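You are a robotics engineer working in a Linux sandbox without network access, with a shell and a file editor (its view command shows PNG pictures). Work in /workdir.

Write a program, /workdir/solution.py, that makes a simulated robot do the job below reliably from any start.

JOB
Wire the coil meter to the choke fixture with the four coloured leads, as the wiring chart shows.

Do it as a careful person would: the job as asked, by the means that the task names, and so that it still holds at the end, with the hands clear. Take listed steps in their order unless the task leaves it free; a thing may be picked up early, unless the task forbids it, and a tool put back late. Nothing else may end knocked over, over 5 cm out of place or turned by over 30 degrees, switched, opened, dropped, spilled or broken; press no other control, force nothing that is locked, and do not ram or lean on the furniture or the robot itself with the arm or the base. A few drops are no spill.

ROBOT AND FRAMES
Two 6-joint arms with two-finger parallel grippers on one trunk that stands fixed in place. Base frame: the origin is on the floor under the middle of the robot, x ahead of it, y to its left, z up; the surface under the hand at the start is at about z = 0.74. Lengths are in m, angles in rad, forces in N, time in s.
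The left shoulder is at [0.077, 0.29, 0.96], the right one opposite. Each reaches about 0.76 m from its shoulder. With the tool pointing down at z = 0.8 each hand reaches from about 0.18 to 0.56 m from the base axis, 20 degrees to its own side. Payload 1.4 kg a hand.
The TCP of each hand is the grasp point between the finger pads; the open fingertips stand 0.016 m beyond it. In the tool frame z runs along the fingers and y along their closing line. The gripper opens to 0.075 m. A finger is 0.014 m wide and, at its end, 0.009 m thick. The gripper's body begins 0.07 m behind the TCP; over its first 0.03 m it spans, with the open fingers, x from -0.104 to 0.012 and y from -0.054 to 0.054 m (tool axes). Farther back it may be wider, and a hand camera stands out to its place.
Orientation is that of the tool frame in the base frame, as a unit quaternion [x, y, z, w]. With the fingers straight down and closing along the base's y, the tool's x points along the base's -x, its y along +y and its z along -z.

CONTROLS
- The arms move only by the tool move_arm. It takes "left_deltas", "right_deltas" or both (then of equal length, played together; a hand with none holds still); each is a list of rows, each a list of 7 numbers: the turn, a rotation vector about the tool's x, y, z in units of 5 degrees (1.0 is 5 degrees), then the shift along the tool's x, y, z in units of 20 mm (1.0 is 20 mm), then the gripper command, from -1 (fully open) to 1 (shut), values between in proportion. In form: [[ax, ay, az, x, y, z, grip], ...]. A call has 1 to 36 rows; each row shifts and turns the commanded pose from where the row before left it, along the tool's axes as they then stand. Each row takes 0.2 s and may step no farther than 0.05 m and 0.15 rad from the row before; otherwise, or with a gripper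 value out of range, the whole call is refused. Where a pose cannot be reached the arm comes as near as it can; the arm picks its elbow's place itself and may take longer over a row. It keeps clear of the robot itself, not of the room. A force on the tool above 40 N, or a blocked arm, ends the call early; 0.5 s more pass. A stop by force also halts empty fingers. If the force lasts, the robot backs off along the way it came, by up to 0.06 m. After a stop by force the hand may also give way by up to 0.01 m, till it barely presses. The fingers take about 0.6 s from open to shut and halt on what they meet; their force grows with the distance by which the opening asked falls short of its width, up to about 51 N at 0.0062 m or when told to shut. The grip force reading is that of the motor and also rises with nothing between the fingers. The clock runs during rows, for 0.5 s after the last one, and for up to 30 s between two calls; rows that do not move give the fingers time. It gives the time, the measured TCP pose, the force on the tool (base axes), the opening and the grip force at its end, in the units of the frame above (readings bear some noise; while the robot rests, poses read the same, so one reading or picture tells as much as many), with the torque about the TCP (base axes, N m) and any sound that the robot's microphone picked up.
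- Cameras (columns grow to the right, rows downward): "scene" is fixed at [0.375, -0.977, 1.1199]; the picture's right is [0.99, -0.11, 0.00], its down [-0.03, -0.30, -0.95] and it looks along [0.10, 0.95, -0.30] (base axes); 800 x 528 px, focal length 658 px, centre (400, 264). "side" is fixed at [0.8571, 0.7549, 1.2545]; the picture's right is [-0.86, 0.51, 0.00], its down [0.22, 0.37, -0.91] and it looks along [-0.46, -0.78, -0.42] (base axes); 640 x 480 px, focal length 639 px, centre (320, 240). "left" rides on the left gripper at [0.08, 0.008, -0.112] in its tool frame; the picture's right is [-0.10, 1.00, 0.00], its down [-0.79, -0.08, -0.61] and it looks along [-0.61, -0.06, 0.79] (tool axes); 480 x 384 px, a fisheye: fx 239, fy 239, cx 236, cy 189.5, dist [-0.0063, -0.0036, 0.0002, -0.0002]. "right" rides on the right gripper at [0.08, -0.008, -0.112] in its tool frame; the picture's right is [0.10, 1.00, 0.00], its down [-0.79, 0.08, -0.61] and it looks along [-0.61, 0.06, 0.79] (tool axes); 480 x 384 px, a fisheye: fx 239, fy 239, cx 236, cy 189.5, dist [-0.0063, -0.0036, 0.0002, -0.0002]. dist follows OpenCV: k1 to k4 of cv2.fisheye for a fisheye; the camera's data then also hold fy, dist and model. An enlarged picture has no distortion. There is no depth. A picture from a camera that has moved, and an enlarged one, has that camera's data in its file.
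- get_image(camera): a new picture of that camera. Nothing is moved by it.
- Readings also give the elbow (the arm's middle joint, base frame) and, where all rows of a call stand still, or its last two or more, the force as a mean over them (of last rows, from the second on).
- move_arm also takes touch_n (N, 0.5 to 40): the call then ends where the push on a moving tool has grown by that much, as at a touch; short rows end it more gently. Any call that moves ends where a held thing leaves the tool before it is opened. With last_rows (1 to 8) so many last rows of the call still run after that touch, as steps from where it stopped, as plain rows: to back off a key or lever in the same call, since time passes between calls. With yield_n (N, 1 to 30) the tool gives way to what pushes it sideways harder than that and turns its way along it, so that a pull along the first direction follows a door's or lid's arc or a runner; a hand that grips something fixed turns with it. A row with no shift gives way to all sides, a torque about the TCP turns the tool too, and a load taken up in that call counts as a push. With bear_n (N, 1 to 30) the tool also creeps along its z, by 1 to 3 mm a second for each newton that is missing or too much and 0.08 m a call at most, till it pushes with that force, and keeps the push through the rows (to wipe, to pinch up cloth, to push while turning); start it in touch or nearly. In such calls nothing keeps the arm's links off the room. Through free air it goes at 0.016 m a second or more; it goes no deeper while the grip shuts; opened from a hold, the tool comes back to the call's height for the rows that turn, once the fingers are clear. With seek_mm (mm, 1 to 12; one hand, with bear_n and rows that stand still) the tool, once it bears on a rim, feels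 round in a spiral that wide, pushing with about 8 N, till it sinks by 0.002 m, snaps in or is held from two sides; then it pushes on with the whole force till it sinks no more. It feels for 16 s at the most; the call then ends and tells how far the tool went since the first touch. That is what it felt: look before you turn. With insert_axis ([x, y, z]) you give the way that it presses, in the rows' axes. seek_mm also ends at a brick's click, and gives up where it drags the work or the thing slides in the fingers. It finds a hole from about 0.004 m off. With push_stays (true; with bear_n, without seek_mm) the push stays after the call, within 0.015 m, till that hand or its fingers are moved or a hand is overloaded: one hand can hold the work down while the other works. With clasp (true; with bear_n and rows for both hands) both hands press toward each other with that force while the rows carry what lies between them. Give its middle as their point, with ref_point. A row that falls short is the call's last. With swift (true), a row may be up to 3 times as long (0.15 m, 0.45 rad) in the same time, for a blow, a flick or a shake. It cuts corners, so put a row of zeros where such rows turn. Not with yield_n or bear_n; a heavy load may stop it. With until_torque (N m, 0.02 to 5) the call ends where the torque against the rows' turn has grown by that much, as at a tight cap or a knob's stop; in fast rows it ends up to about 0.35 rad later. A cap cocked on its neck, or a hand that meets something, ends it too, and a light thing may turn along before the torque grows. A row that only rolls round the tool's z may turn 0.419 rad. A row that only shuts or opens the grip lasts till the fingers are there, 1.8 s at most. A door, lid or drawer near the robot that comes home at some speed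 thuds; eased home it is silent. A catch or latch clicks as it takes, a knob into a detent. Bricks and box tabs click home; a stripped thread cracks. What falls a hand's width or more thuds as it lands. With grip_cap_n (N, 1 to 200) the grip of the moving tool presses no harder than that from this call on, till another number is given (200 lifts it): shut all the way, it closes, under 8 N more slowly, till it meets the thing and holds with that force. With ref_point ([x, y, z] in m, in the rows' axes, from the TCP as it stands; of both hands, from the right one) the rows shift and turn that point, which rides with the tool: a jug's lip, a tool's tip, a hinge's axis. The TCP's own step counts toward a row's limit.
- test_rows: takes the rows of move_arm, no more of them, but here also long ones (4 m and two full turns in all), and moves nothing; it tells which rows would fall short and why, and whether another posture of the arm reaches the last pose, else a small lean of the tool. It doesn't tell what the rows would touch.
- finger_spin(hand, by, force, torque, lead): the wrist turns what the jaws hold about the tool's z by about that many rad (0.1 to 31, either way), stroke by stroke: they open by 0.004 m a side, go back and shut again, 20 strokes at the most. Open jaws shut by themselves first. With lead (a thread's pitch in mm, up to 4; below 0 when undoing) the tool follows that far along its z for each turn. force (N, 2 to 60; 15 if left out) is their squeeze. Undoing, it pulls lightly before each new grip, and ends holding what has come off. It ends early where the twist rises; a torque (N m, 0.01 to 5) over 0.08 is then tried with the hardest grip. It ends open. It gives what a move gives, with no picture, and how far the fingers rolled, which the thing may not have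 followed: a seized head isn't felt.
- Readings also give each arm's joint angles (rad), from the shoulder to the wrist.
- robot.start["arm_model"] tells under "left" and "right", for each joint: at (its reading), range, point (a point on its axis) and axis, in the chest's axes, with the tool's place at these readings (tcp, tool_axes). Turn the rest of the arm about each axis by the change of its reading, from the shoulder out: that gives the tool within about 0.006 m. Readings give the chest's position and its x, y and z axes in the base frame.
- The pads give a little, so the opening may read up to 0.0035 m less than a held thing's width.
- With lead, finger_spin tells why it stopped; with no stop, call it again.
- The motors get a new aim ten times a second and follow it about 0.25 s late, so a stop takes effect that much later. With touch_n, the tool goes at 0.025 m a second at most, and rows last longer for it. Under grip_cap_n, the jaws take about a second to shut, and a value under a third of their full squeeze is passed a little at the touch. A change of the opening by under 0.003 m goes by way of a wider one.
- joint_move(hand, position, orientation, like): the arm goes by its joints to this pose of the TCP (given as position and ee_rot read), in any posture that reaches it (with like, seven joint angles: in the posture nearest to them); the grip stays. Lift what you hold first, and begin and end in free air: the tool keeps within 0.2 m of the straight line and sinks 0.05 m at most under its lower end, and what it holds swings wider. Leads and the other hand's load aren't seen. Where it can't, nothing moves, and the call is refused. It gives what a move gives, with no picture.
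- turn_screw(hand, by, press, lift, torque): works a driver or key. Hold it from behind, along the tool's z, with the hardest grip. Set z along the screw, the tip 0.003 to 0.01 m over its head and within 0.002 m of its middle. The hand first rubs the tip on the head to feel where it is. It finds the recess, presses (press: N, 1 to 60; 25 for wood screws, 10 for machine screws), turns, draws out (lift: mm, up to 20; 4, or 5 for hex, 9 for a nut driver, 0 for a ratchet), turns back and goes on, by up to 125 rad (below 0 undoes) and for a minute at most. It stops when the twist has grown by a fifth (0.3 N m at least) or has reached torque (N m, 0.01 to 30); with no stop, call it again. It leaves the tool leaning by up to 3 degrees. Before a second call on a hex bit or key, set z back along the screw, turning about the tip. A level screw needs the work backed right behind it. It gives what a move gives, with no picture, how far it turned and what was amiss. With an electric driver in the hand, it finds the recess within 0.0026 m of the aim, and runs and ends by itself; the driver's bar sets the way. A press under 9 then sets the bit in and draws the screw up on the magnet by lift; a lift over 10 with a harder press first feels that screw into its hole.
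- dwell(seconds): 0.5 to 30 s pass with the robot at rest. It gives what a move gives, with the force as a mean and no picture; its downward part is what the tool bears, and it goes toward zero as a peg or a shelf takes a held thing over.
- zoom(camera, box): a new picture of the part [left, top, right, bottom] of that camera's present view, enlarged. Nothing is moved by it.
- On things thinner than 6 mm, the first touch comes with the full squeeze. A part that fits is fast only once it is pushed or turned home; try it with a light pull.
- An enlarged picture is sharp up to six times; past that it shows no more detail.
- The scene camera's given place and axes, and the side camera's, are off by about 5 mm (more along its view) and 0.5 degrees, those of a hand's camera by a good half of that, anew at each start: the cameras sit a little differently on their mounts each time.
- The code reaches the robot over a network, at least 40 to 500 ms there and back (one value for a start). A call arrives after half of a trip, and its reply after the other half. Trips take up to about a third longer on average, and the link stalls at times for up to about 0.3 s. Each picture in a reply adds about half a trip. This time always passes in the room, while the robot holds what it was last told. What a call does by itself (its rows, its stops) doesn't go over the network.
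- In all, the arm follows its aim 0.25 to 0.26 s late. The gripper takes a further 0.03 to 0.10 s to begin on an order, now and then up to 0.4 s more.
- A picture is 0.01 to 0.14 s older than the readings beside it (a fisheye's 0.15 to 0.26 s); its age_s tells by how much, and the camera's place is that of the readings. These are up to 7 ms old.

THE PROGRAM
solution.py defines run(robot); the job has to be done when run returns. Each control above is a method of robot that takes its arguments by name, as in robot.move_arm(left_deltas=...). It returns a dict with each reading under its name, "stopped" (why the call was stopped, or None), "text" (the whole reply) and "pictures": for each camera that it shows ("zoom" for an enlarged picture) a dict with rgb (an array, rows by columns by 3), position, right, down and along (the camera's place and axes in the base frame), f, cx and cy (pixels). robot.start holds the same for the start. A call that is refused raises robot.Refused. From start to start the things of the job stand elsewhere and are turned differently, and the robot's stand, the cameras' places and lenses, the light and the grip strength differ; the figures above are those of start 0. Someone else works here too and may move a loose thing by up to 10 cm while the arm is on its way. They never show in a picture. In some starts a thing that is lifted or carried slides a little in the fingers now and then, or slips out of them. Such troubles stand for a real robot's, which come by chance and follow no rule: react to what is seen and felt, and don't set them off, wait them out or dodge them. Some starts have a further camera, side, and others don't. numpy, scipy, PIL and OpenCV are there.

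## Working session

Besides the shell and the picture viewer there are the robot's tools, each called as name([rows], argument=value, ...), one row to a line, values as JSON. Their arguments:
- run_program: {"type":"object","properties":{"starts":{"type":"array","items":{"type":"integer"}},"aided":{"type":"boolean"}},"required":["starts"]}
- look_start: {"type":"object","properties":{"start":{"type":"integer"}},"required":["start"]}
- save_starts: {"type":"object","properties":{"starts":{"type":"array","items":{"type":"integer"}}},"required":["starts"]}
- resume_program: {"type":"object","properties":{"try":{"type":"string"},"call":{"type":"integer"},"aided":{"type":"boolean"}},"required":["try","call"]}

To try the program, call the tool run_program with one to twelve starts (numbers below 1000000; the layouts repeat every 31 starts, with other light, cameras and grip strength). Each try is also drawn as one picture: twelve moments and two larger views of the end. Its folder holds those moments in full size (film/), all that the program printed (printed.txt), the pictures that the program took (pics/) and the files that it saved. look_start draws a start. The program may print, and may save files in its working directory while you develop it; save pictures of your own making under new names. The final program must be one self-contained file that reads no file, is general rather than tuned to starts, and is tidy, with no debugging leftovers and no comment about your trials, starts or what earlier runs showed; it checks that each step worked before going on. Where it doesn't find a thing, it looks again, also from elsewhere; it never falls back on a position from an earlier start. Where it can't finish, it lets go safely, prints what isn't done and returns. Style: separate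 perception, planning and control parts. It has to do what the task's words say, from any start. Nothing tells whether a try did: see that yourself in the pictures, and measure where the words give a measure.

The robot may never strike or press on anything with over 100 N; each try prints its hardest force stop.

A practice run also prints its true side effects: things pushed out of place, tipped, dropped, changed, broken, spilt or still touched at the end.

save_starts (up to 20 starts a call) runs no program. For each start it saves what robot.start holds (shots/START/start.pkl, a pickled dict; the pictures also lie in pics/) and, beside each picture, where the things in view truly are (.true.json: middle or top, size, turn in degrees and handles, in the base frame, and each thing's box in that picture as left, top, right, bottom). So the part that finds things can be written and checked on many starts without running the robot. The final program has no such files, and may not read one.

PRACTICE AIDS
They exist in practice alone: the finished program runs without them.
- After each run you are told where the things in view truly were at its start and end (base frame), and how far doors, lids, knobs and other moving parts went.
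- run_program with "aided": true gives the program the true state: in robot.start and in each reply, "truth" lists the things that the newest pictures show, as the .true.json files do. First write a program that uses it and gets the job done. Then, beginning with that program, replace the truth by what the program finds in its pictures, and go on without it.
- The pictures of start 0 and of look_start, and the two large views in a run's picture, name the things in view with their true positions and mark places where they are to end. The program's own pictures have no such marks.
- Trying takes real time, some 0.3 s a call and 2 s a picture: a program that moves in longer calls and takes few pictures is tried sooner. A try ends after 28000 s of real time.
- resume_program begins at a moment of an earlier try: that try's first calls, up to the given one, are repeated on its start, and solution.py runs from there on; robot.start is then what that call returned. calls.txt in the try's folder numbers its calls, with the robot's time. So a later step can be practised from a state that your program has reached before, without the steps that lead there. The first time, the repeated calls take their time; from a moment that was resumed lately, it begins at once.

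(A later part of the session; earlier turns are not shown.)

```bash
cd /workdir; cat src/p60_hand.py src/p55_grips.py
```

```text
# ======================================================================
# Control: one hand
# ======================================================================

class Hand(Arm):
    """An arm with its gripper and camera; it makes up for the sag and friction of its joints."""

    PLAY = 1e-3 * np.array([2, 3, 3, 4, 3, 3])
    WIDE, FREE_STRAIN = 0.075, 0.015

    def __init__(self, robot, side, estimate):
        start = robot.start
        chest = Pose(start["chest position"], nearest_rotation(np.transpose(start["chest axes"])))
        super().__init__(side, Chain(start["arm_model"][side], chest), estimate)
        self.robot = robot
        self.read(start)
        estimate.add_arm(side, self.chain, self.reading)
        self.aim, self.sag, self.sense = self.reading, np.zeros(6), np.zeros(6)
        self.opening, self.snagged, self.unsure = self.WIDE, False, False
        self.lens = View(start["pictures"][side])
        self.mount = self.pose.inverse() @ self.lens.pose

    def read(self, reply):
        axes, self.reply = Rotation.from_quat(reply[self.side + "_ee_rot"]).as_matrix(), reply
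        self.reading = self.chain.angles(Pose(reply[self.side + "_position"], axes))
        self.width = reply[self.side + "_grip_width"]
        self.force = np.array(reply[self.side + "_force"])

    @property
    def angles(self):
        return self.reading + self.offsets

    @property
    def pose(self):
        return self.chain.pose(self.angles)

    @property
    def holds_plug(self):
        return self.opening == 0 and self.width > 1.3 * PLUG_RADIUS

    @property
    def fingers(self):
        return Fingers(self.pose, self.width)

    @property
    def lag(self):
        """How far each joint falls short of its command, beyond its known sag and play."""
        return self.aim - self.reading - self.PLAY * self.sense - self.sag

    @property
    def strain(self):
        """How far something holds the hand back from where it was sent."""
        return float(np.linalg.norm(self.chain.jacobian(self.angles, self.pose.p)[:3] @ self.lag))

    def look(self, point=None, span=None):
        """A picture from this hand, or an enlarged one of the span around a point."""
        self.lens.pose = self.pose @ self.mount
        if point is None:
            picture = self.robot.get_image(camera=self.side)["pictures"][self.side]
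        else:
            picture = enlarged(self.robot, self.side, self.lens, self.lens.project(point),
                               span * self.lens.scale_at(point))
        view = View(picture)
        view.pose = self.lens.pose
        record(self, view)  # DEV
        return view

    def rows(self, aims, pace):
        """Rows that lead the commanded pose through these joint angles, easing in and out."""
        way = [self.aim]
        for aim in aims:
            way += list(np.linspace(way[-1], aim, 2 + int(np.abs(aim - way[-1]).max() / 0.1))[1:])
        poses = [self.chain.pose(q) for q in way]
        effort = np.cumsum([0] + [max(np.divide(a.gap(b), (0.04, 0.12))) / pace + 1e-6
                                  for a, b in itertools.pairwise(poses)])
        steps = np.array([0.35])
        while steps.sum() < effort[-1]:
            ramp = 0.35 * np.arange(1, len(steps) + 2)
            steps = np.minimum(np.minimum(ramp, ramp[::-1]), 1)
        marks = np.cumsum(steps) / steps.sum() * effort[-1]
        stations = np.transpose([np.interp(marks, effort, joint) for joint in np.transpose(way)])
        poses = [poses[0]] + [self.chain.pose(q) for q in stations]
        return [self.row(a.inverse() @ b) for a, b in itertools.pairwise(poses)]

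    def row(self, step=Pose(np.zeros(3))):
        return [*map(float, np.degrees(rotation_vector(step.R)) / 5), *map(float, step.p / 0.02),
                float(1 - 2 * self.opening / self.WIDE)]

    def play(self, rows):
        """Play rows; False if they were cut short, which also resets the commanded pose."""
        for first in range(0, len(rows), 36):
            reply = self.robot.move_arm(**{self.side + "_deltas": rows[first:first + 36]})
            self.read(reply)
            note("play", self.side, len(rows), self.pose.p, "strain", self.strain * 1e3, "F", reply[self.side + "_force"], "w", self.width, odd(reply))  # DEV
            if reply["stopped"] or "out of reach" in reply["text"]:
                self.aim, self.unsure = self.reading + self.sag, True
                return False
        return True

    def aims(self, path):
        """What to command for a path of true joint angles."""
        aims = []
        for before, q in itertools.pairwise([self.angles, *path]):
            self.sense = np.where(np.abs(q - before) > 0.0012, np.sign(q - before), self.sense)
            aims.append(q - self.offsets + self.sag + self.PLAY * self.sense)
        return aims

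    def send(self, *legs, pace=1.0):
        """Play lists of commanded joint angles, with a short rest after each."""
        rows = []
        for leg in legs:
            leg = np.clip(leg, self.chain.limits[:, 0] + 0.005, self.chain.limits[:, 1] - 0.005)
            rows += self.rows(leg, pace) + [self.row()]
            self.aim = leg[-1]
        return self.play(rows)

    def follow(self, path, pace=1.0, clear=False):
        """Move, and learn from it how far the joints sag here; clear says that the end is in free air.

        After a stop it is not known what the arm was last told, so that is learnt instead.
        """
        arrived, free = self.send(self.aims(path), pace=pace), self.strain < self.FREE_STRAIN
        if arrived and (self.unsure or (clear and not free)):
            self.aim, self.unsure = self.aim - self.lag, not clear
        elif free:
            self.sag = self.sag + self.lag
        return arrived and free

    def stages(self, path, length):
        """A path cut into pieces over which the hand moves by about this length."""
        way = [q for a, b in itertools.pairwise([self.angles, *path])
               for q in np.linspace(a, b, 2 + int(np.abs(b - a).max() / 0.04))[1:]]
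        places = np.array([self.pose.p] + [self.chain.pose(q).p for q in way])
        covered = np.cumsum(np.linalg.norm(np.diff(places, axis=0), axis=1))
        count = 1 + int(covered[-1] / length)
        ends = np.searchsorted(covered, covered[-1] * np.arange(1, count) / count)
        return [list(piece) for piece in np.split(np.array(way), ends) if len(piece)]

    def carry(self, path, held_back=None, stride=0.075):
        """Follow a path with a plug in short stages; if its lead holds it back, go back again."""
        held_back = held_back or (lambda: self.strain > self.FREE_STRAIN)
        done, stages, self.snagged = [self.angles], self.stages(path, stride), False
        for stage in stages:
            arrived = self.send(self.aims(stage))
            note("TUG", self.strain * 1e3, self.pose.p, self.force, self.width * 1e3) if stride < 0.07 else 0  # DEV
            if not self.holds_plug:
                return False
            done += stage
            landed = stage is stages[-1] and self.force[2] > 1
            if not arrived or (held_back() and not landed):
                self.snagged = arrived
                note("SNAG", self.strain * 1e3, self.pose.p)  # DEV
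                for back in self.stages(done[-2::-1], 0.1):
                    if not self.send(self.aims(back)) or self.force[2] > 6:
                        break
                return False
        if self.strain < self.FREE_STRAIN:
            self.sag = self.sag + self.lag
        return True

    def glide(self, *goals, pace=0.6):
        """Move in straight lines through some poses."""
        return self.follow([q for a, b in itertools.pairwise([self.pose, *goals])
                            for q in self.line(a, b)], pace)

    def settle(self, goal):
        """Move to a pose just below, with each joint coming to rest from its usual side."""
        q = self.nearest(goal)
        sense = np.where(self.chain.jacobian(q, goal.p)[2] < 0.01, 1, -1)
        aims = self.aims([*self.line(self.pose, self.chain.pose(q - 0.008 * sense)), q])
        if self.send(aims[:-1], aims[-1:], pace=0.6) and self.strain < self.FREE_STRAIN:
            self.sag = self.sag + self.lag

    def touch_down(self, goal):
        """Lower the hand a little past a pose, and on until it rests lightly on something."""
        for depth in (0.002, 0.006, 0.01):
            self.send(self.aims(self.line(self.pose, goal.shifted(-depth * UP))), pace=0.3)
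            if self.pose.p[2] > goal.p[2] - depth + 0.001 and self.force[2] > 1.5:
                return True
        return False

    def press(self, point, stages, rest=None):
        """Push a point down in stages of (depth, force); ease off at the depth rest, if given."""
        poses = [self.pose.shifted(-depth * UP) for depth, _ in stages]
        path = [self.nearest(pose, 0) for pose in poses]
        pushing = [aim + loaded(self, q, point - depth * UP, -force * UP)
                   for aim, q, (depth, force) in zip(self.aims(path), path, stages)]
        eased = [] if rest is None else [self.aims([self.nearest(self.pose.shifted(-rest * UP), 0)])]
        return self.send(pushing, pushing[-1:], *eased, pace=0.25)

    def set_opening(self, opening):
        self.opening = opening
        self.play([self.row()])

    def ease(self, opening):
        """Stop bearing on what the hand rests on, and then move the fingers."""
        rows = self.rows([self.reading + self.sag], 1)
        self.aim, self.opening = self.reading + self.sag, opening
        if not self.play(rows + [self.row()]):
            self.set_opening(opening)


def enlarged(robot, camera, lens, middle, size):
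    """The picture of a square of a camera's view, kept within that view."""
    size = int(np.clip(size, 80, min(lens.size) - 2))
    left, top = (int(v) for v in np.clip(middle - size / 2, 0, lens.size - size))
    return robot.zoom(camera=camera, box=[left, top, left + size, top + size])["pictures"]["zoom"]


# ======================================================================
# Planning: taking, turning over and plugging in
# ======================================================================
# A lying plug is taken with the fingers leaning towards its pin, so that a quarter turn of the
# wrist stands it upright. That grip pushes it in until it stands by itself; a steeper grip then
# presses it home. A plug that cannot be taken that way is first moved to where it can.

TIP_MARGIN = 0.0013
FIRST_STOP, SEATED_GAP = 0.004, 0.0018
STAND_FORCE, HOME_FORCE, STEADYING_FORCE, MOST_PULL = 5.5, 18.0, 8.0, 16.0
CAGE_OPENING, PASSING_OPENING = 0.016, 0.026
JOINT_STIFFNESS = np.array([80.0, 80.0, 80.0, 10.0, 10.0, 10.0])

# aside is how far the middle of the fingers is beside the plug, to take in a second one.
Grip = namedtuple("Grip", "tilt reversed aside", defaults=(False, 0.0))
PLUGGING_GRIP = Grip(np.radians(-32))
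MOVING_GRIPS = [Grip(np.radians(tilt), reverse) for reverse in (False, True)
                for tilt in (0, 12, -12, 24, 34)]
Bench = namedtuple("Bench", "front right left")

# An arm takes a tracked plug with a grip. If spot is given it lays the plug there, and either
# changes to the plugging grip (regrip) or leaves it to be taken anew.
Pick = namedtuple("Pick", "arm track grip spot regrip")


def grip_pose(plug, grip, lift=0.0):
    """The tool's pose on a lying plug, with the fingertips by lift above what it lies on."""
    axes = tool_axes(heading(plug.R[:, 2]) + (0 if grip.reversed else np.pi), grip.tilt)
    height = lift + TIP_MARGIN + FINGER_HALF * abs(np.sin(grip.tilt))
    return Pose(plug.apply([height - PLUG_RADIUS, grip.aside, 0]) - FINGERTIP * axes[:, 2], axes)


def held_pose(grip):
    """Where a plug sits in the hand with a grip."""
    plug = lying_plug(np.zeros(3), 0)
    return grip_pose(plug, grip).inverse() @ plug


def loaded(arm, q, point, force):
    """How much farther the soft joints have to be sent to push with a force at a point."""
    return arm.chain.jacobian(q, point)[:3].T @ force / JOINT_STIFFNESS


def can_press(arm, room, tool, socket, force):
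    """Whether the arm reaches a pose, and the farther pose that makes it push, with room to spare."""
    if not arm.reaches(tool) or room.clearance(tool, PASSING_OPENING) < 0.002:
        return False
    q = arm.chain.angles(tool)
    farther = arm.chain.pose(q + loaded(arm, q, socket, -force * UP))
    return arm.reaches(farther, 0.02) and room.clearance(farther, 0.013, [Room.TRUNK]) > 0.008


def homing_pose(arm, room, socket, azimuth):
    """The steepest grip on a standing plug that can press it home."""
    for tilt in np.radians([20, 26, 32, 38, 44]):
        axes = tool_axes(azimuth, tilt)
        tool = Pose(socket + (FIRST_STOP + PLUG_HALF - 0.001) * UP - FINGERTIP * axes[:, 2], axes)
        if can_press(arm, room, tool, socket, HOME_FORCE):
            return tool
    return None


def plugging_azimuth(arm, room, box, socket, held=held_pose(PLUGGING_GRIP)):
    """The direction from which an arm best brings a plug to a socket; None if it cannot."""
    square, outward = heading(box.R[:, 0]), arm.outward(socket)
    for azimuth in sorted(square + np.radians(np.arange(-50, 51, 5)),
                          key=lambda a: (a - square) ** 2 + 0.6 * (a - outward) ** 2):
        tool = upright_plug(socket, azimuth, FIRST_STOP) @ held.inverse()
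        if (can_press(arm, room, tool, socket, STAND_FORCE)
                and arm.reaches(tool.shifted(0.04 * UP)) and homing_pose(arm, room, socket, azimuth)):
            return azimuth
    return None


def can_take(arm, room, plug, grip, slack=0.0):
    """Whether an arm can set its fingers round a plug; slack is room to spare."""
    tool, more = grip_pose(plug, grip, 0.008), 2 * abs(grip.aside)
    others = [block for block in room.lying if all(
        np.linalg.norm(block.pose.p - plug.apply([0, y, 0])) > 0.01 + more for y in (0, 2 * grip.aside))]
    return (all(arm.reaches(tool.shifted(up * UP), 0.03 + 5 * slack) for up in (-0.008, 0.02))
            and room.clearance(tool, 0.024 + more, [room.TRUNK, room.back, *room.boxes, *room.standing])
            > 0.003 + slack
            and (not others or room.clearance(grip_pose(plug, grip), 0.018 + more, others) > 0.5 * slack))


def taking_pose(arm, room, track, grip, slack, most_skew=0.3):
    """A plug's pose, turned as little as lets an arm take it (the fingers square it up); or None."""
    skews = sorted(0.07 * np.arange(-7, 8), key=abs)
    poses = (lying_plug(track.pose.p, heading(track.pose.R[:, 2]) + skew)
             for skew in skews if abs(skew) <= most_skew)
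    return next((plug for plug in poses if can_take(arm, room, plug, grip, slack)), None)


def laying_spots(room, plug, socket, mate, bench):
    """Free places on the bench for a plug: those clear of cables first, and the nearest first."""
    others = [block for block in room.lying if np.linalg.norm(block.pose.p - plug.p) > 0.01]
    x, y, turn = (v.ravel() for v in np.meshgrid(np.arange(bench.front + 0.04, 0.48, 0.015),
                                                 np.arange(bench.right, bench.left, 0.03),
                                                 np.radians(np.arange(-75, 76, 15))))
    places = np.column_stack([x, y, np.full(len(x), BENCH + PLUG_RADIUS)])
    pins = -np.column_stack([np.cos(turn), np.sin(turn), 0 * turn])
    free = np.all([room.distances(places + along * pins, others + room.boxes) > 0.03
                   for along in (0.025, -0.015)], axis=0)
    if mate is not None:
        free &= np.linalg.norm(places - mate, axis=1) < 0.36
    costs = (np.linalg.norm(places - plug.p, axis=1) + 0.4 * np.linalg.norm(places - socket, axis=1)
             + 0.05 * np.abs(turn) + 0.07 * np.arccos(np.clip(pins @ plug.R[:, 2], -1, 1)))
    crossed = []
    for k in np.flatnonzero(free)[np.argsort(costs[free])]:
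        spot = lying_plug(places[k], np.pi + turn[k])
        if room.cables_at(spot, 0.035, 0.04, 0.025):
            crossed.append(spot)
        else:
            yield spot
    yield from crossed


def possible_picks(arms, pluggers, room, tracks, socket, mate, bench):
    """Ways to get one of some plugs ready for a socket, the most direct first."""
    tracks = sorted(tracks, key=lambda track: np.linalg.norm(track.pose.p - socket))
    for track, arm in itertools.product(tracks, pluggers):
        plug = taking_pose(arm, room, track, PLUGGING_GRIP, 0.003)
        if plug and plug.p[2] < BENCH + 0.015 and not room.cables_at(plug, 0.012, 0.03, 0.018):
            yield Pick(arm, track, PLUGGING_GRIP, None, False)
    for regrip, track in itertools.product((True, False), tracks):
        plug = levelled(track.pose)
        holds = [(arm, grip) for grip in MOVING_GRIPS for arm in (pluggers if regrip else arms)
                 if not (regrip and grip.reversed) and taking_pose(arm, room, track, grip, 0.002)]
        for spot in laying_spots(room, plug, socket, mate, bench):
            if not holds:
                break
            takers = [arm for arm in pluggers
                      if can_take(arm, room, spot, PLUGGING_GRIP, 0.006 if regrip else 0.015)]
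            for arm, grip in list(holds):
                if (arm in takers if regrip else takers) and can_take(arm, room, spot, grip, 0.005):
                    holds.remove((arm, grip))
                    yield Pick(arm, track, grip, spot, regrip)


def run_in(arm, room, tool, direction):
    """Poses by which a hand sinks to a pose along a direction, so that a cable trails behind."""
    for run in (0.09, 0.06, 0.03, 0):
        way = [tool.shifted(up * UP - share * run * direction)
               for share, up in ((1, 0.045), (0.5, 0.018), (0, 0.008))]
        if all(arm.reaches(pose, 0.02) and room.clearance(pose, 0.013) > 0.008 for pose in way[:2]):
            break
    return way


def steadying_pose(arm, room, box, other):
    """A pose with the shut fingertips on a box's front, far to this arm's side and clear of the other hand."""
    for aside, tilt, share in itertools.product((0.085, 0.054, 0.018), np.radians([25, 35, 45]), (1, 0.6)):
        point = box.apply([0.8 * LABEL_X, arm.sign * aside, 0])
        axes = tool_axes(share * arm.outward(point), tilt)
        tool = Pose(point + FINGER_HALF * np.sin(tilt) * UP - FINGERTIP * axes[:, 2], axes)
        if can_press(arm, room, tool.shifted(0.005 * UP), point, STEADYING_FORCE) and hands_apart(tool, other) > 0.045:
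            return tool
    return None


def hoisting_picks(arm, room, tracks, anchor, mate, bench):
    """Ways to take a lead that is caught under a box, and to lay it down well to the side."""
    aim = lying_plug([0.36, anchor[1] + 0.28 * arm.sign, BENCH], np.pi)
    tracks = sorted(tracks, key=lambda track: abs(levelled(track.pose).local(anchor)[1]))
    for track, tilt in itertools.product(tracks, np.radians([24, 12, 0, -12])):
        if taking_pose(arm, room, track, Grip(tilt), 0.003):
            spots = (spot for spot in laying_spots(room, aim, aim.p, mate, bench)
                     if all(can_take(arm, room, spot, grip, 0.01) for grip in (Grip(tilt), PLUGGING_GRIP)))
            yield from (Pick(arm, track, Grip(tilt), spot, False) for spot in itertools.islice(spots, 1))


def hoisting_path(arm, start, anchor, mate, onward):
    """Joint angles that raise a lead over the anchor, where it leaves a box, and lay it out again.

    Pulled straight up, the lead takes the box's weight off itself and does not drag it along.
    The wrist rolls so that the pull cannot swivel the plug in the fingers.
    """
    offset = (anchor - start.p) * [1, 1, 0]
    places = [anchor - 0.025 * unit(offset) + rise * UP for rise in (0.14, 0.25, 0.35, 0.45, 0.57)]
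    places += [np.array([x, anchor[1] + out * arm.sign, BENCH + rise])
               for x, out, rise in ((0.37, 0.17, 0.55), (0.5, 0.22, 0.25))]
    poses = [start, start.shifted(0.3 * offset + 0.07 * UP)]
    for place in places:
        roll = rotation(arm.sign * min(5 * (place[2] - BENCH - 0.14), 1.5) * UP)
        leans = (Pose(place, tool_axes(arm.outward(place), tilt) @ roll) for tilt in np.arange(0.4, 1.9, 0.1))
        if mate is None or np.linalg.norm(place - mate) < 0.47:
            poses += itertools.islice(filter(arm.reaches, leans), 1)
    return [q for a, b in itertools.pairwise([*poses, *onward]) for q in arm.line(a, b)]


def spreading_picks(arms, room, tracks):
    """Ways to take a plug together with another that lies too close beside it."""
    for track, other in itertools.product(tracks, room.lying):
        _, aside, along = levelled(track.pose).local(other.pose.p)
        if 0.007 < abs(aside) < 0.026 and abs(along) < 0.025:
            for tilt, arm in itertools.product(np.radians([0, 12, -12, 24, 34]), arms):
                if taking_pose(arm, room, track, Grip(tilt, False, aside / 2), 0.002):
                    yield Pick(arm, track, Grip(tilt, False, aside / 2), None, False)


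def squared(held):
    """A plug's pose in the hand once the closing fingers have squared it up between them."""
    pin = unit(held.R[:, 2] * [1, 0, 1])
    return Pose(held.p * [1, 0, 1], turn_onto(held.R[:, 2], pin) @ held.R)
```

```bash
cd /workdir; cat src/p50_room.py src/p00_head.py; cat tmp/lg.sh tmp/m.py tmp/build.py
```

```text
# ======================================================================
# Planning: room for the hands
# ======================================================================

Block = namedtuple("Block", "pose low high")


def tool_axes(azimuth, tilt):
    """Fingers down and leaning by tilt towards the azimuth, with the camera behind them."""
    return rotation(azimuth * UP) @ rotation([0, -tilt, 0]) @ np.diag([-1.0, 1.0, -1.0])


def hand_shape(opening):
    """Balls that fill out a hand: x, y, z in the tool frame, and radius."""
    balls = []
    for z, rear in np.linspace((FINGERTIP, -FINGER_HALF), (-0.054, -0.095), 11):
        half = finger_profile(z)[0] / 2
        balls += [(x, side * (opening / 2 + half), z - half / 2, half) for side in (-1, 1)
                  for x in np.linspace(rear + half, FINGER_HALF, 2 + int(-rear / 0.012))]
    balls += [(x, y, -0.085, 0.022) for x in np.linspace(-0.09, 0, 4)
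              for y in np.linspace(-0.04, 0.04, 4)]
    balls += [(-0.044, 0, z, 0.04) for z in (-0.12, -0.15, -0.18)]
    balls += [(x, 0, -0.134, 0.016) for x in (0.02, 0.045, 0.07)] + [(0.096, 0, -0.131, 0.024)]
    return np.array(balls)


def hands_apart(tool, other):
    """The gap between two hands."""
    balls = hand_shape(0.03)
    gaps = np.linalg.norm(tool.apply(balls[:, :3])[:, None] - other.apply(balls[:, :3]), axis=2)
    return float(np.min(gaps - balls[:, 3] - balls[:, 3:]))


class Room:
    """What the hands have to keep clear of: trunk, bench, boxes, plugs and the bench's back."""

    TRUNK = Block(Pose(np.zeros(3)), (-1, -0.42, 0), (0.148, 0.42, 0.9))
    TABLE = Block(Pose(np.zeros(3)), (-1, -2, 0), (2, 2, BENCH - 0.006))
    UNEXPLORED = Block(Pose(np.zeros(3)), (0.3, -2, 0), (2, 2, BENCH + 0.11))

    def __init__(self, boxes, standing=(), lying=(), cables=()):
        self.boxes = [Block(pose, low, high) for kind, pose in boxes.items() for low, high in
                      (((BOX_FRONT, -BOX_HALF, BENCH - kind.top), (BOX_BACK, BOX_HALF, 0)),
                       *kind.parts)]
        back = boxes[METER].p[0] + BOX_BACK + 0.025 if METER in boxes else 0.55
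        self.back = Block(Pose([back, 0, BENCH], rotation([0, 0.45, 0])), (0, -2, -1), (1, 2, 1))
        size = np.array([PLUG_RADIUS, PLUG_RADIUS, PLUG_HALF])
        self.standing = [Block(pose, -size - 0.015 * UP, size) for pose in standing]
        self.lying = [Block(pose, -size, size) for pose in lying]
        self.cables = np.reshape(cables, (-1, 3))
        self.blocks = [self.TRUNK, self.TABLE, self.back, *self.boxes, *self.standing]
        if len(boxes) < len(KINDS):
            self.blocks.append(self.UNEXPLORED)

    @staticmethod
    def distances(points, blocks):
        """From each point to the nearest block; negative inside one."""
        nearest = np.full(len(points), np.inf)
        for pose, low, high in blocks:
            local = pose.local(points)
            out = np.maximum(low - local, local - high)
            nearest = np.minimum(nearest, np.linalg.norm(np.maximum(out, 0), axis=1)
                                 + np.minimum(out.max(axis=1), 0))
        return nearest

    def clearance(self, tool, opening, blocks=None):
        """How far a hand is from touching anything."""
        balls = hand_shape(round(opening, 3))
        return float(np.min(self.distances(tool.apply(balls[:, :3]), self.blocks if blocks is None else blocks)
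                            - balls[:, 3]))

    def in_sight(self, eye, point, margin=0.0):
        line = np.linspace(point, point + 0.2 * unit(eye - point), 60)
        return self.distances(line, [self.back, *self.boxes, *self.standing]).min() > margin

    def resting_place(self, eye, ray):
        """Where a plug seen along a ray would lie; None if that is no place for a loose plug."""
        line = np.linspace(eye, eye + ray * (BENCH + PLUG_RADIUS - eye[2]) / ray[2], 200)
        on_box = np.flatnonzero(self.distances(line - PLUG_RADIUS * UP, self.boxes) < 0)
        line = line[:on_box[0] + 1] if len(on_box) else line
        return line[-1] if self.distances(line, [self.TRUNK, self.back]).min() > 0 else None

    def cables_at(self, plug, before, behind, beside):
        """Whether a cable lies within a rectangle around a lying plug."""
        _, y, z = plug.local(self.cables).T
        return bool(np.any((np.abs(y) < beside) & (z < before) & (z > -behind)))


class Arm:
    """An arm as the planner sees it, in true joint angles."""

    ELBOW = (0.5, 2.95)

    def __init__(self, side, chain, estimate):
        self.side, self.chain, self.estimate = side, chain, estimate
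        self.sign = np.sign(chain.points[0, 1])

    @property
    def offsets(self):
        return self.estimate.offsets(self.side)

    def limits(self, margin):
        low = self.chain.limits[:, 0] + np.maximum(self.offsets, 0)
        high = self.chain.limits[:, 1] + np.minimum(self.offsets, 0)
        low[2], high[2] = self.ELBOW
        return low + margin, high - margin

    def nearest(self, pose, margin=0.03):
        return np.clip(self.chain.angles(pose), *self.limits(margin))

    def reaches(self, pose, margin=0.05):
        q, (low, high) = self.chain.angles(pose), self.limits(margin)
        return bool(np.all((low <= q) & (q <= high)))

    def outward(self, point):
        """The heading from the shoulder to a point."""
        return heading(point - self.chain.points[0])

    def line(self, start, goal):
        """Joint angles along the straight way between two poses."""
        distance, angle = start.gap(goal)
        count = 1 + int(max(distance / 0.03, angle / 0.12))
        return [self.nearest(start.towards(goal, (k + 1) / count)) for k in range(count)]

    def raised(self, pose, opening, floor):
        """Joint angles above a pose with all of the hand over a floor, and leaning less."""
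        balls = hand_shape(round(opening, 3))
        lean, q = pose.R[:, 2], self.nearest(pose)
        tilt = angle_between(lean, -UP)
        eased = pose.turned(rotation(unit(np.cross(lean, -UP)) * max(tilt - 0.6, 0)), pose.p)
        for _ in range(4):
            short = floor - np.min(self.chain.pose(q).apply(balls[:, :3])[:, 2] - balls[:, 3])
            if short > 0.004:
                eased = eased.shifted(short * UP)
                q = self.nearest(eased)
        return q

    def route(self, room, start, goal, opening, lowest):
        """Joint angles that lead over everything, and at least as high as lowest, to the goal."""
        best, widest = None, -np.inf
        for floor in np.arange(lowest, BENCH + 0.24, 0.03):
            up, down = (self.raised(pose, opening, floor) for pose in (start, goal))
            count = 2 + int(np.abs(down - up).max() / 0.08)
            margin = min(room.clearance(self.chain.pose(q), opening)
                         for q in np.linspace(up, down, count))
            if margin > widest:
                best, widest = (up, down), margin
            if margin > 0.03:
                break
        up, down = best
        return [*self.line(start, self.chain.pose(up)), down, *self.line(self.chain.pose(down), goal)]

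    def viewpoint(self, room, target, distance, tilts=(10, 20, 30, 0, 40), swing=0.0):
        """A pose from which the hand's camera sees a target clear of the fingers."""
        sight, camera = unit(np.array([-0.3, 0, 0.95])), np.array([0.08, 0, -0.112])
        for back in (0, -0.04, 0.04, 0.08):
            for tilt in np.radians(tilts):
                for share in (0.5, 0, 1):
                    axes = tool_axes(share * self.outward(target) + swing, tilt)
                    pose = Pose(target - axes @ (camera + (distance + back) * sight), axes)
                    if self.reaches(pose) and room.clearance(pose, 0.075) > 0.03:
                        return pose
        return None

    def watching_poses(self, room, socket, azimuth):
        """Poses, high on this arm's side, from which to watch the other hand at a socket."""
        camera = np.array([0.08, 0, -0.112])
        for askew, distance in itertools.product((15, 30, 0, -15, 42, -30), (0.4, 0.46, 0.52)):
            facing = azimuth - self.sign * np.radians(90 - askew)
            eye = socket - distance * bearing(facing) + 0.26 * UP
            if not all(room.in_sight(eye, socket + up * UP, 0.005) for up in (0.015, 0.03)):
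                continue
            poses = (Pose(eye - axes @ camera, axes) for axes in (
                tool_axes(facing + self.sign * ahead, tilt) for ahead in (0.5, 0.25, 0) for tilt in (0.7, 0.85)))
            yield from itertools.islice((pose for pose in poses if self.reaches(pose)
                                         and room.clearance(pose, 0.075) > 0.05), 1)
"""Wire the coil meter to the choke fixture with four leads, as the wiring chart shows."""
import copy
import functools
import itertools
from collections import namedtuple

import cv2
import numpy as np
from scipy.cluster.hierarchy import fclusterdata
from scipy.spatial.transform import Rotation

cv2.setNumThreads(1)

# ======================================================================
# Geometry
# ======================================================================

UP = np.array([0.0, 0.0, 1.0])


def unit(v):
    return v / (np.linalg.norm(v, axis=-1, keepdims=True) + 1e-12)


def rotation(vector):
    """Rotation matrix of a rotation vector."""
    return cv2.Rodrigues(np.asarray(vector, float))[0]


def rotation_vector(matrix):
    return Rotation.from_matrix(matrix).as_rotvec()


def nearest_rotation(matrix):
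    u, _, vt = np.linalg.svd(np.asarray(matrix, float))
    return u @ vt


def turn_onto(a, b):
    """The smallest rotation that takes the direction a to the direction b."""
    axis = np.cross(a, b)
    return rotation(unit(axis) * np.arctan2(np.linalg.norm(axis), np.dot(a, b)))


def angle_between(a, b):
    return float(np.arccos(np.clip(np.dot(unit(a), unit(b)), -1.0, 1.0)))


def heading(v):
    return float(np.arctan2(v[1], v[0]))


def bearing(angle):
    """The level unit vector with this heading."""
    return np.array([np.cos(angle), np.sin(angle), 0.0])


def wrap(angle):
    return (angle + np.pi) % (2 * np.pi) - np.pi


class Pose:
    """A rigid placement: position p and axes R (as columns)."""

    def __init__(self, p, R=None):
        self.p = np.array(p, float)
        self.R = np.eye(3) if R is None else np.array(R, float)

    def __matmul__(self, other):
        return Pose(self.apply(other.p), self.R @ other.R)

    def apply(self, points):
        return np.asarray(points) @ self.R.T + self.p

    def local(self, points):
        return (np.asarray(points) - self.p) @ self.R

    def inverse(self):
        return Pose(-self.p @ self.R, self.R.T)

    def shifted(self, shift):
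        return Pose(self.p + shift, self.R)

    def turned(self, turn, about):
        return Pose(about + turn @ (self.p - about), turn @ self.R)

    def towards(self, other, share):
        turn = rotation(share * rotation_vector(other.R @ self.R.T))
        return Pose(self.p + share * (other.p - self.p), turn @ self.R)

    def gap(self, other):
        """Distance and angle to another pose."""
        return (float(np.linalg.norm(other.p - self.p)),
                float(np.linalg.norm(rotation_vector(other.R @ self.R.T))))


#!/bin/bash
# lg.sh RUN from to [pattern]
awk -v a=$2 -v b=$3 '{n=substr($1,2)+0} n>=a && n<=b' /workdir/runs/$1/log.txt | grep -E "${4:- (PICK|stand|DONE|watcher|no|home|take|Moved|SNAG|CHECK) }" | sed 's/((\[/[/; s/\.000//g' | cut -c1-${W:-200}
from lib import *
T=[]
a=sys.argv[1:]; sc=.8
if '.' in a[-1]: sc=float(a.pop())
for x in a:
    if ':' in x: name,x=x.split(':'); R=Run(name if '_' in name else name.replace('s','_start'))
    n=min((k for k in R.files if k>=int(x)),default=max(R.files)); im=R.img(n); cv2.putText(im,f'{name} {n}',(5,25),0,.8,(255,0,255),2); T.append(cv2.resize(im,None,fx=sc,fy=sc,interpolation=cv2.INTER_AREA))
mont(T,'/workdir/tmp/a.png',4 if sc>.7 else 6 if sc<.6 else 5)
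import glob,sys,re
final='final' in sys.argv
s=''.join(open(f).read() for f in sorted(glob.glob('/workdir/src/p[0-8]*.py' if final else '/workdir/src/p*.py')))
if final: s=''.join(l for l in s.splitlines(True) if not l.rstrip().endswith('# DEV'))
compile(s,'solution.py','exec')
open('/workdir/solution.py','w').write(s); print(len(s.splitlines()),'lines')
```

```bash
cd /workdir; grep -n -i "force\b\|stop" runs/024_start4/log.txt | head; ls runs/024_start4; cat runs/024_start4/printed.txt | tail -5
```

```text
78:#32 53s play right 5 [0.317 -0.333 0.758] strain 3.7 F (0.000 -0.200 2.1) w 0.030 (stops so far: 1, the hardest at 40 N stopped in row 5 (right hand): the force on the tool passed its limit at 40 N (the readings are from after the stop); the commanded pose is now the measured one)
81:#34 55s play right 2 [0.317 -0.333 0.758] strain 1.332 F (0.200 0.800 -0.800) w 0.011 (stops so far: 1, the hardest at 40 N)
82:#35 60s play left 23 [0.490 -0.073 0.868] strain 2.5 F (-2.6 2.5 -1.400) w 0.075 (stops so far: 1, the hardest at 40 N)
84:#37 63s play left 6 [0.490 -0.074 0.803] strain 2.1 F (1.200 -0.500 -0.200) w 0.000 (stops so far: 1, the hardest at 40 N)
85:#38 64s play left 4 [0.490 -0.074 0.793] strain 5.1 F (0.600 0.000 0.600) w 0.000 (stops so far: 1, the hardest at 40 N)
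86:#39 66s play left 2 [0.489 -0.075 0.791] strain 7.6 F (3.1 -3.1 3.1) w 0.000 (stops so far: 1, the hardest at 40 N)
87:#40 68s play left 10 [0.488 -0.075 0.789] strain 51.6 F (-0.700 0.100 8.1) w 0.000 (stops so far: 1, the hardest at 40 N)
89:#41 70s play right 5 [0.342 -0.320 0.803] strain 5.5 F (1.200 -0.800 -0.900) w 0.011 (stops so far: 1, the hardest at 40 N)
92:#42 72s play right 5 [0.379 -0.306 0.839] strain 4.7 F (-1.400 -0.500 -0.300) w 0.011 (stops so far: 1, the hardest at 40 N)
95:#43 74s play right 5 [0.427 -0.284 0.868] strain 9.8 F (-2.1 -0.400 -0.500) w 0.011 (stops so far: 1, the hardest at 40 N)
calls.txt
film
film.png
log.txt
pics
printed.txt
solution.py
views.pkl
Not done: the red lead is not home in socket 2 of the fixture.
Not done: the red lead is not home in socket A of the meter.
Not done: the blue lead is not home in socket D of the meter.
Not done: the blue lead is not home in socket 4 of the fixture.
cpu 15
```

```bash
cd /workdir; cat src/p30_plugs.py; cat tmp/lib.py tmp/ed.py
```

```text
# ======================================================================
# Perception: the fingers
# ======================================================================

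# A finger's outline as its camera sees it: tool x, distance out from the pad, tool z.
FINGER_CORNERS = 1e-3 * np.array([[7.6, 15.95, -36.2], [5.9, 7.47, -11.35], [6.2, 2.58, 14.8],
                                  [6.2, 0, 14.8], [-6.7, 0, 14.8], [-28, 0, -15.2]])
FINGERTIP, FINGER_HALF = 0.0148, 0.0065
Fingers = namedtuple("Fingers", "pose width")


def finger_profile(z):
    """How thick a finger is, and how far back along the tool's x it reaches, at the tool's z."""
    return (np.interp(z, [-0.036, -0.011, FINGERTIP], [0.016, 0.0076, 0.0026]),
            np.interp(z, [-0.054, -0.015, FINGERTIP], [-0.095, -0.028, -FINGER_HALF]))


def behind_fingers(fingers, eye, points, margin=0.0008):
    lines = points[:, None] + np.linspace(0, 0.045, 31)[:, None] * unit(eye - points)[:, None]
    x, y, z = np.moveaxis(fingers.pose.local(lines), -1, 0)
    out, (thick, rear) = np.abs(y) - fingers.width / 2, finger_profile(z)
    return np.any((out > -margin) & (out < thick + margin) & (x > rear - margin)
                  & (x < FINGER_HALF + margin) & (z < FINGERTIP + margin), axis=1)


def finger_edges(opening):
    edges = []
    for side in (-1, 1):
        corners = (FINGER_CORNERS + [0, opening / 2, 0]) * [1, side, 1]
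        for k, count, out in ((0, 16, (0, side, 0)), (1, 16, (0, side, 0)), (2, 3, (0, 0, 1)),
                              (4, 16, (0, -side, 0))):
            run = corners[k + 1] - corners[k]
            edges += [(corners[k] + share * run, unit(run), out)
                      for share in np.linspace(0, 1, count + 4)[2:-2]]
    return np.array(edges).transpose(1, 0, 2)


def locate_camera(view, opening):
    """Where a hand camera truly sits, from its view of the fingers (all in the tool frame)."""
    points, tangents, rising = finger_edges(opening)
    image = 50 * np.log(view.rgb.max(axis=2) + 15)
    _, normals = edge_normals(view, points, tangents, rising)
    ahead, sideways = unit(-view.pose.p), np.array([0.0, 1.0, 0.0])
    grid = np.stack(np.meshgrid(np.arange(-18, 19, 2), *[np.arange(-12, 13)] * 2), axis=-1)
    shifts = 1e-3 * grid.reshape(-1, 3) @ [ahead, np.cross(ahead, sideways), sideways]
    pixels = view.project(points + shifts[:, None])
    smooth = cv2.GaussianBlur(image, (0, 0), 1.5)
    contrast = sample(smooth, pixels + 2.5 * normals) - sample(smooth, pixels - 2.5 * normals)
    guess = Pose(shifts[np.clip(contrast, -20, 20).mean(axis=1).argmax()])
    fit = fit_outline(view, image,
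                      lambda pose: (pose.apply(points), tangents, rising, np.ones(len(points))),
                      guess, [0.01] * 3 + [1e-5] * 3, [4, 3, 2, 1.5], 4)
    return view.pose.p - fit.pose.p if fit.met.mean() > 0.55 else None


# ======================================================================
# Perception: the plugs
# ======================================================================

# A plug's frame: origin amid its body, z along the pin, y level or along the closing line.
PLUG_RADIUS, PLUG_HALF, SLEEVE_LENGTH, PIN_LENGTH = 0.0065, 0.015, 0.01, 0.014
COLOURS = ("red", "yellow", "blue", "green")

# What is known of a plug: its pose, the covariance of three shifts and three turns along its
# own axes, and the share of its outline that was last seen.
Track = namedtuple("Track", "pose doubt seen")


def expected(pose, shifts, turns):
    """A track from a pose and the doubt in it: three shifts, and the turns about x and y."""
    return Track(pose, np.diag(np.r_[shifts, turns, 1e-3] ** 2), 0.0)


def widened(track, shifts, turns):
    return track._replace(doubt=track.doubt + expected(track.pose, shifts, turns).doubt)


def tint(rgb, colour):
    """How strongly pixels have a lead's colour: about 50 on the lead, under 10 elsewhere."""
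    r, g, b = np.moveaxis(rgb, -1, 0)
    excess = {"red": r - np.maximum(g, b) - 1.5 * np.maximum(g - b, 0),
              "yellow": np.minimum(r, g) - b - np.abs(r - g),
              "blue": b - np.maximum(r, g),
              "green": 1.3 * (g - np.maximum(r, b))}[colour]
    return (100 * np.maximum(excess, 0) / (np.maximum(np.maximum(r, g), b) + 15)).astype(np.float32)


def coloured(rgb, colour):
    """From 0 to 1: whether pixels belong to a lead of this colour."""
    return np.clip((tint(rgb, colour) - 12) / 16, 0, 1)


def lying_plug(place, pin_heading, pitch=0.0):
    """The pose of a plug on its side, with x upwards and the pin raised by pitch."""
    pin = bearing(pin_heading)
    return Pose(place, np.column_stack([UP, np.cross(pin, UP), pin]) @ rotation([0, pitch, 0]))


def levelled(plug):
    return lying_plug(plug.p, heading(plug.R[:, 2]))


def upright_plug(socket, azimuth, gap):
    """The pose of a plug whose body is by gap over a socket, with x against the azimuth."""
    back = -bearing(azimuth)
    return Pose(socket + (gap + PLUG_HALF) * UP, np.column_stack([back, np.cross(-UP, back), -UP]))


def tip_of(plug):
    return plug.apply([0, 0, PLUG_HALF + PIN_LENGTH])


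def plug_edges():
    """A plug's outline as seen from its x side: points, tangents and the way into the plug."""
    edges = []
    for across in np.array([[0, -1.0, 0], [0, 1.0, 0]]):
        edges += [(PLUG_RADIUS * across + z * UP, UP, -across)
                  for z in np.linspace(-0.9, 0.9, 20) * PLUG_HALF]
        edges += [(across * (0.004 - 0.0012 * share) - (PLUG_HALF + share * SLEEVE_LENGTH) * UP,
                   UP, -across) for share in np.linspace(0.25, 0.85, 6)]
        for end, shares in ((1, np.linspace(0.42, 0.8, 7)), (-1, np.linspace(0.68, 0.8, 4))):
            for share in shares:
                out = share * across + [np.sqrt(1 - share ** 2), 0, 0]
                edges.append((0.92 * PLUG_RADIUS * out + end * PLUG_HALF * UP, np.cross(UP, out),
                              -end * UP))
    return np.array(edges).transpose(1, 0, 2)


PLUG_EDGES = plug_edges()


def plug_outline(eye, pose, fingers):
    """A plug's outline from an eye; parts hidden by its body or the fingers weigh nothing."""
    x, y, z = pose.local(eye)
    edges = PLUG_EDGES.copy()
    along = edges[0, :, 2]
    edges[:, along * z > 0, 0] *= -1
    beyond = (-along - PLUG_HALF) * np.hypot(x, y)
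    shown = (beyond <= 0) | (beyond > 0.95 * PLUG_RADIUS * abs(z))
    points, tangents, rising = edges @ (pose.R @ rotation(np.arctan2(y, x) * UP)).T
    if fingers is not None:
        shown &= ~behind_fingers(fingers, eye, points + pose.p)
    return points + pose.p, tangents, rising, shown.astype(float)


def likely_turns(view, track):
    """Turns about a plug's x and y that its doubt allows and that look different, with their cost."""
    pose, spread = track.pose, np.sqrt(np.diag(track.doubt)[3:5])
    ranges = [0.1 * np.arange(-n, n + 1) for n in np.minimum(30 * spread, [31, 13]).astype(int)]
    turns = np.array(list(itertools.product(*ranges)))
    costs = np.sum((turns / spread) ** 2, axis=1)
    turns, costs = turns[np.argsort(costs)], np.sort(costs)
    axes = pose.R @ Rotation.from_euler("XY", turns).as_matrix()
    looks = (view.project(pose.p + 0.02 * axes[..., 2]) - view.project(pose.p)) / view.scale_at(pose.p)
    _, firsts = np.unique(np.round(looks / 0.0018), axis=0, return_index=True)
    return [(axes[k], costs[k]) for k in firsts if costs[k] < 10]


def search_plug(view, image, track, fingers):
    """The pose within a track's doubt at which a plug's outline fits the image best.

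    Colour behind the tail, and none before the pin, tell the two ends apart.
    """
    pose, scale = track.pose, view.scale_at(track.pose.p)
    middle, cell = view.project(pose.p), max(scale / 900, 1)
    slopes = (view.project(pose.apply(1e-4 * np.eye(3))) - middle).T / 1e-4
    spread = slopes @ track.doubt[:3, :3] @ slopes.T + cell ** 2 * np.eye(2)
    reach, size = int(3 * np.sqrt(spread.diagonal().max()) / cell), int(0.05 * scale / cell)
    grid = cell * np.stack(np.meshgrid(*[np.arange(-reach - size, reach + size + 1)] * 2), axis=-1)
    patch = sample(cv2.GaussianBlur(image, (0, 0), 0.4 * cell), middle + grid)
    layers = np.array([*np.moveaxis(edge_directions(patch), -1, 0), np.clip(patch / 40, 0, 1)])
    windows = np.lib.stride_tricks.sliding_window_view(layers, (2 * reach + 1,) * 2, axis=(1, 2))
    offsets = grid[size:-size, size:-size]
    far = np.sum(offsets @ np.linalg.inv(spread) * offsets, axis=-1)
    penalty = np.float32(0.008 * far + (far > 10))
    marks = np.outer([-1, 1], np.linspace(0.024, 0.033, 4)).ravel()

    def gather(layer, pixels, weights):
        cells = np.clip(np.round((pixels - middle) / cell).astype(int) + size, 0, 2 * size)
        return np.tensordot(np.float32(weights), windows[layer, cells[:, 1], cells[:, 0]], 1)

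    best, result = 0.2, None
    for axes, cost in likely_turns(view, track):
        points, tangents, rising, shown = plug_outline(view.pose.p, Pose(pose.p, axes), fingers)
        if shown.sum() < 16:
            continue
        pixels, normals = edge_normals(view, points, tangents, rising)
        score = (sum(gather(k, pixels, normals[:, k] * shown / shown.sum()) for k in (0, 1))
                 + gather(2, view.project(pose.p + np.outer(marks, axes[:, 2])), -0.04 * np.sign(marks))
                 - penalty - 0.008 * cost)
        if score.max() > best:
            best, offset = score.max(), offsets.reshape(-1, 2)[score.argmax()]
            shift = track.doubt[:3, :3] @ slopes.T @ np.linalg.solve(spread, offset)
            result = Pose(pose.apply(shift), axes)
    return result


def sight_plug(view, colour, track, fingers=None, least=0.55):
    """A track improved by what a view shows; None if less than least of the outline is there."""
    image = np.minimum(tint(view.rgb, colour), 60)
    guess = search_plug(view, image, track, fingers)
    if guess is None:
        return None
    wide = max(2.5, 0.0018 * view.scale_at(guess.p))
    loose = np.clip(np.sqrt(np.diag(track.doubt)), [0.001] * 3 + [0.03, 0.03, 0], [0.01] * 3 + [0.2] * 3)
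    fit = fit_outline(view, image, lambda pose: plug_outline(view.pose.p, pose, fingers), guess, loose,
                      [wide, 0.7 * wide, max(0.4 * wide, 2.2), 2.2], 2.0)
    seen = fit.met.sum() / max(plug_outline(view.pose.p, fit.pose, fingers)[3].sum(), 20)

    ray = fit.pose.local(view.pose.p)
    across = unit(np.cross(ray, UP))
    noise = 4 * fit.doubt + np.diag([0.0003] * 3 + [0.012] * 3) ** 2
    noise[:3, :3] += 0.03 ** 2 * np.outer(ray, ray)
    noise[3:, 3:] += 0.25 ** 2 * np.outer(across, across)
    change = np.eye(6)
    change[:3, :3] = fit.pose.R.T @ track.pose.R
    doubt = change @ track.doubt @ change.T
    x, y, z = track.pose.R.T @ fit.pose.R[:, 2]
    miss = np.r_[(fit.pose.p - track.pose.p) @ fit.pose.R, np.arctan2(-y, z), np.arcsin(x), 0]
    kept = noise @ np.linalg.inv(doubt + noise)
    back = -kept @ miss
    note("sight", colour, seen, int(fit.met.sum()), miss * [1e3, 1e3, 1e3, 57.3, 57.3, 0], back * [1e3, 1e3, 1e3, 57.3, 57.3, 0])  # DEV
    if seen < least:
        return None
    return Track(fit.pose @ Pose(back[:3], rotation(back[3:])), kept @ doubt, seen)


def thick_spots(view, colour):
    """Rays to where a view from above shows a lead's colour as thick as a plug, thickest first."""
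    plan = Plan(view, BENCH + PLUG_RADIUS, 0.0016)
    mask = plan.of(coloured(view.rgb, colour)) * plan.valid
    narrow, wide = (cv2.GaussianBlur(mask, (0, 0), blur / plan.cell) for blur in (0.005, 0.016))
    cells = peaks(np.where(wide < 0.6, narrow + 0.3 * wide, 0), 0.01 / plan.cell, 0.55)
    return [unit(plan.points[cell] - view.pose.p) for cell in cells[:8]]


def plug_near(view, colour, place, depth_doubt, pitch_doubt, least):
    """The plug, lying any way round, whose middle a view shows at about this place; or None."""
    prior = expected(lying_plug(place, 0), [0.003] * 3, [3, pitch_doubt])
    ray = unit(prior.pose.local(view.pose.p))
    prior.doubt[:3, :3] += depth_doubt ** 2 * np.outer(ray, ray)
    return sight_plug(view, colour, prior, least=least)


def cable_points(view, colour):
    """Where a view from above shows a lead, as points on the bench."""
    mask = coloured(view.rgb, colour) > 0.4
    points = view.on_level(np.argwhere(mask)[:, ::-1], BENCH)
    return 0.004 * np.unique(np.round(points / 0.004), axis=0)


def cable_runs(points, plugs):
    """The unbroken runs of cable points that lead away from some plugs."""
    near = points[np.linalg.norm(points - plugs[0], axis=1) < 0.36]
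    labels = fclusterdata(np.vstack([plugs, near])[:, :2], 0.013, "distance")
    return [run for label in set(labels[:len(plugs)]) if len(run := near[labels[len(plugs):] == label])]


def standing_gap(view, colour, socket, fingers=None):
    """How far the body of the plug in a socket is above the panel; None if there is none."""
    plug = upright_plug(socket, heading(socket - view.pose.p), 0.003)
    track = sight_plug(view, colour, expected(plug, [0.0004, 0.0008, 0.004], [0.02, 0.02]), fingers, 0.45)
    return None if track is None else track.pose.p[2] - PLUG_HALF - socket[2]


def distinct(tracks):
    """The tracks that are not None, and of those that show the same plug only the first."""
    kept = []
    for track in filter(None, tracks):
        if all(np.linalg.norm(track.pose.p - other.pose.p) > 0.011 for other in kept):
            kept.append(track)
    return kept
import sys,pickle,json,time,glob,os
sys.path.insert(0,'/workdir/tmp')
exec(''.join(open(f).read() for f in sorted(glob.glob('/workdir/src/p[0-8]*.py'))))
np.set_printoptions(precision=3,suppress=True,linewidth=200)
from mont import mont
def start(st): return pickle.load(open(f'/workdir/shots/{st}/start.pkl','rb'))
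def things(st):
    T={}
    for f in glob.glob(f'/workdir/shots/{st}/pics/*.true.json'):
        for t in json.load(open(f))['things']: T[(t['name'],tuple(t['centre']))]=t
    return list(T.values())
def true_box(T,kind):
    m=[t for t in T if kind.name in t['name']]
    if not m: return None
    m=m[0]; az=np.radians(m['yaw']+90); c=np.array(m['centre'])-0.035*bearing(az); c[2]=kind.top
    return Pose(c,rotation(az*UP))
def dots(v,px,col=(255,0,255),im=None,k=1):
    if im is None: im=cv2.resize(v.rgb.clip(0,255).astype(np.uint8)[:,:,::-1].copy(),None,fx=k,fy=k,interpolation=cv2.INTER_CUBIC)
    for p in (np.asarray(px).reshape(-1,2)+.5)*k-.5:
        if np.abs(p).max()<1e4: cv2.circle(im,tuple(np.round(p*16).astype(int).tolist()),14,col,-1,cv2.LINE_AA,4)
    return im
def note(*a): print(*[round(x,3) if isinstance(x,float) else x for x in a])
class Run:
    def __init__(s,name):
        s.dir=glob.glob(f'/workdir/runs/*{name}')[0] if not os.path.isdir(f'/workdir/runs/{name}') else f'/workdir/runs/{name}'
        calls=[int(l.split()[0]) for l in open(s.dir+'/calls.txt') if l.split()[-1] in ('zoom','get_image')]
        files=sorted([f for f in glob.glob(s.dir+'/pics/*.png') if not os.path.basename(f).startswith('000')],key=lambda f:int(os.path.basename(f).split('_')[0]))
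        s.files=dict(zip(calls,files)); s.rec={}
        with open(s.dir+'/views.pkl','rb') as f:
            while True:
                try: r=pickle.load(f)
                except EOFError: break
                s.rec[r['call']]=r
        s.log=open(s.dir+'/log.txt').read().split('\n')
    def img(s,n): return cv2.imread(s.files[n])
    def view(s,n):
        d=json.load(open(s.files[n][:-4]+'.json')); d['rgb']=s.img(n)[:,:,::-1]
        v=View(d)
        if n in s.rec: v.pose=Pose(s.rec[n]['p'],s.rec[n]['R'])
        return v
    def tool(s,n): r=s.rec[n]; return Pose(r['p'],r['R'])@Pose(*r['mount']).inverse()
    def show(s,ns,out='a.png',cols=4,scale=1.0):
        T=[]
        for n in ns:
            n=min((k for k in s.files if k>=n),default=max(s.files)); im=s.img(n); cv2.putText(im,str(n),(5,25),0,.9,(255,0,255),2); T.append(cv2.resize(im,None,fx=scale,fy=scale,interpolation=cv2.INTER_AREA))
        mont(T,'/workdir/tmp/'+out,cols)
import os
os.chdir('/workdir/src')
def sub(f,*pairs):
    s=open(f).read()
    for a,b in pairs:
        assert a in s,(f,a); s=s.replace(a,b)
    open(f,'w').write(s)
def between(f,a,b,new):
    s=open(f).read(); i=s.index(a); j=s.index(b,i) if b else len(s); open(f,'w').write(s[:i]+new+s[j:])
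```

```bash
cd /workdir; sed -n 62,82p runs/024_start4/log.txt | cut -c1-260
```

```text
#26 45s sight red 1.000 72 [-4.3 -0.8 -1.6 -156.9 0.6 0.0] [3.4 0.6 1.7 0.1 -0.6 0.0]
#26 45s noticed red (([0.342 -0.373 0.745] -156.8) ([0.324 -0.333 0.746] -156.8))
#26 45s sight yellow 0.652 43 [9.3 3.2 6.7 -96.6 0.7 0.0] [-1.5 -0.7 -0.1 -0.2 -0.7 0.0]
#26 45s sight green 1.000 72 [-2.6 -2.8 -0.1 -161.0 0.6 0.0] [1.9 2.3 1.2 0.8 -0.6 -0.0]
#26 45s sight green 1.000 72 [-3.2 -3.3 0.4 -160.3 0.5 0.0] [2.3 2.4 1.4 0.5 -0.5 0.0]
#26 45s noticed green (([0.426 -0.528 0.746] -160.2) ([0.411 -0.486 0.746] -159.8))
#27 45s sight red 1.000 72 [-2.8 -1.7 -0.5 -157.7 1.3 0.0] [2.0 0.8 1.0 0.4 -1.0 0.0]
#27 45s sight red 1.000 72 [-3.0 -0.5 -1.0 -157.1 0.5 0.0] [2.1 0.3 1.1 0.1 -0.3 -0.0]
#27 45s DRAW red [0.468 -0.272 0.740]
#27 45s PICK red right [0.324 -0.333 0.746] (0.419 False 0.000) False ([0.356 -0.447 0.746] 180.0) (([0.328 -0.325 0.746] -67.0 90) ([0.346 -0.366 0.746] -67.0 90))
#28 49s play right 11 [0.320 -0.339 0.797] strain 4.0 F (0.300 -0.300 1.100) w 0.030 
#29 49s sight red 1.000 66 [-0.582 0.440 0.151 -0.325 -0.981 0.000] [0.284 -0.040 0.276 0.115 0.839 -0.000]
#29 49s take False 0.226 4.4 40.8 0.337 [0.324 -0.332 0.745] 0.016 (([0.328 -0.325 0.746] -67.0 90) ([0.346 -0.366 0.746] -67.0 90))
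#30 51s play right 4 [0.317 -0.333 0.773] strain 2.2 F (-0.300 0.200 -0.800) w 0.030 
#31 51s sight red 0.969 62 [0.181 1.283 -0.570 0.007 -1.187 0.000] [-0.048 -0.025 -0.035 0.102 0.979 -0.000]
#31 51s take False 1.454 0.511 16.8 0.253 [0.324 -0.331 0.745] 0.225 (([0.328 -0.325 0.746] -67.0 90) ([0.346 -0.366 0.746] -67.0 90))
#32 53s play right 5 [0.317 -0.333 0.758] strain 3.7 F (0.000 -0.200 2.1) w 0.030 (stops so far: 1, the hardest at 40 N stopped in row 5 (right hand): the force on the tool passed its limit at 40 N (the readings are from after the stop); the commanded pose is 
#33 53s sight red 0.790 49 [-1.7 0.4 0.4 -0.2 -1.0 0.0] [0.958 -0.131 1.285 0.120 0.801 -0.000]
#33 53s take True 0.820 0.408 0.804 0.145 [0.322 -0.331 0.746] 0.404 (([0.328 -0.325 0.746] -67.0 90) ([0.346 -0.366 0.746] -67.0 90))
#34 55s play right 2 [0.317 -0.333 0.758] strain 1.332 F (0.200 0.800 -0.800) w 0.011 (stops so far: 1, the hardest at 40 N)
#35 60s play left 23 [0.490 -0.073 0.868] strain 2.5 F (-2.6 2.5 -1.400) w 0.075 (stops so far: 1, the hardest at 40 N)
```

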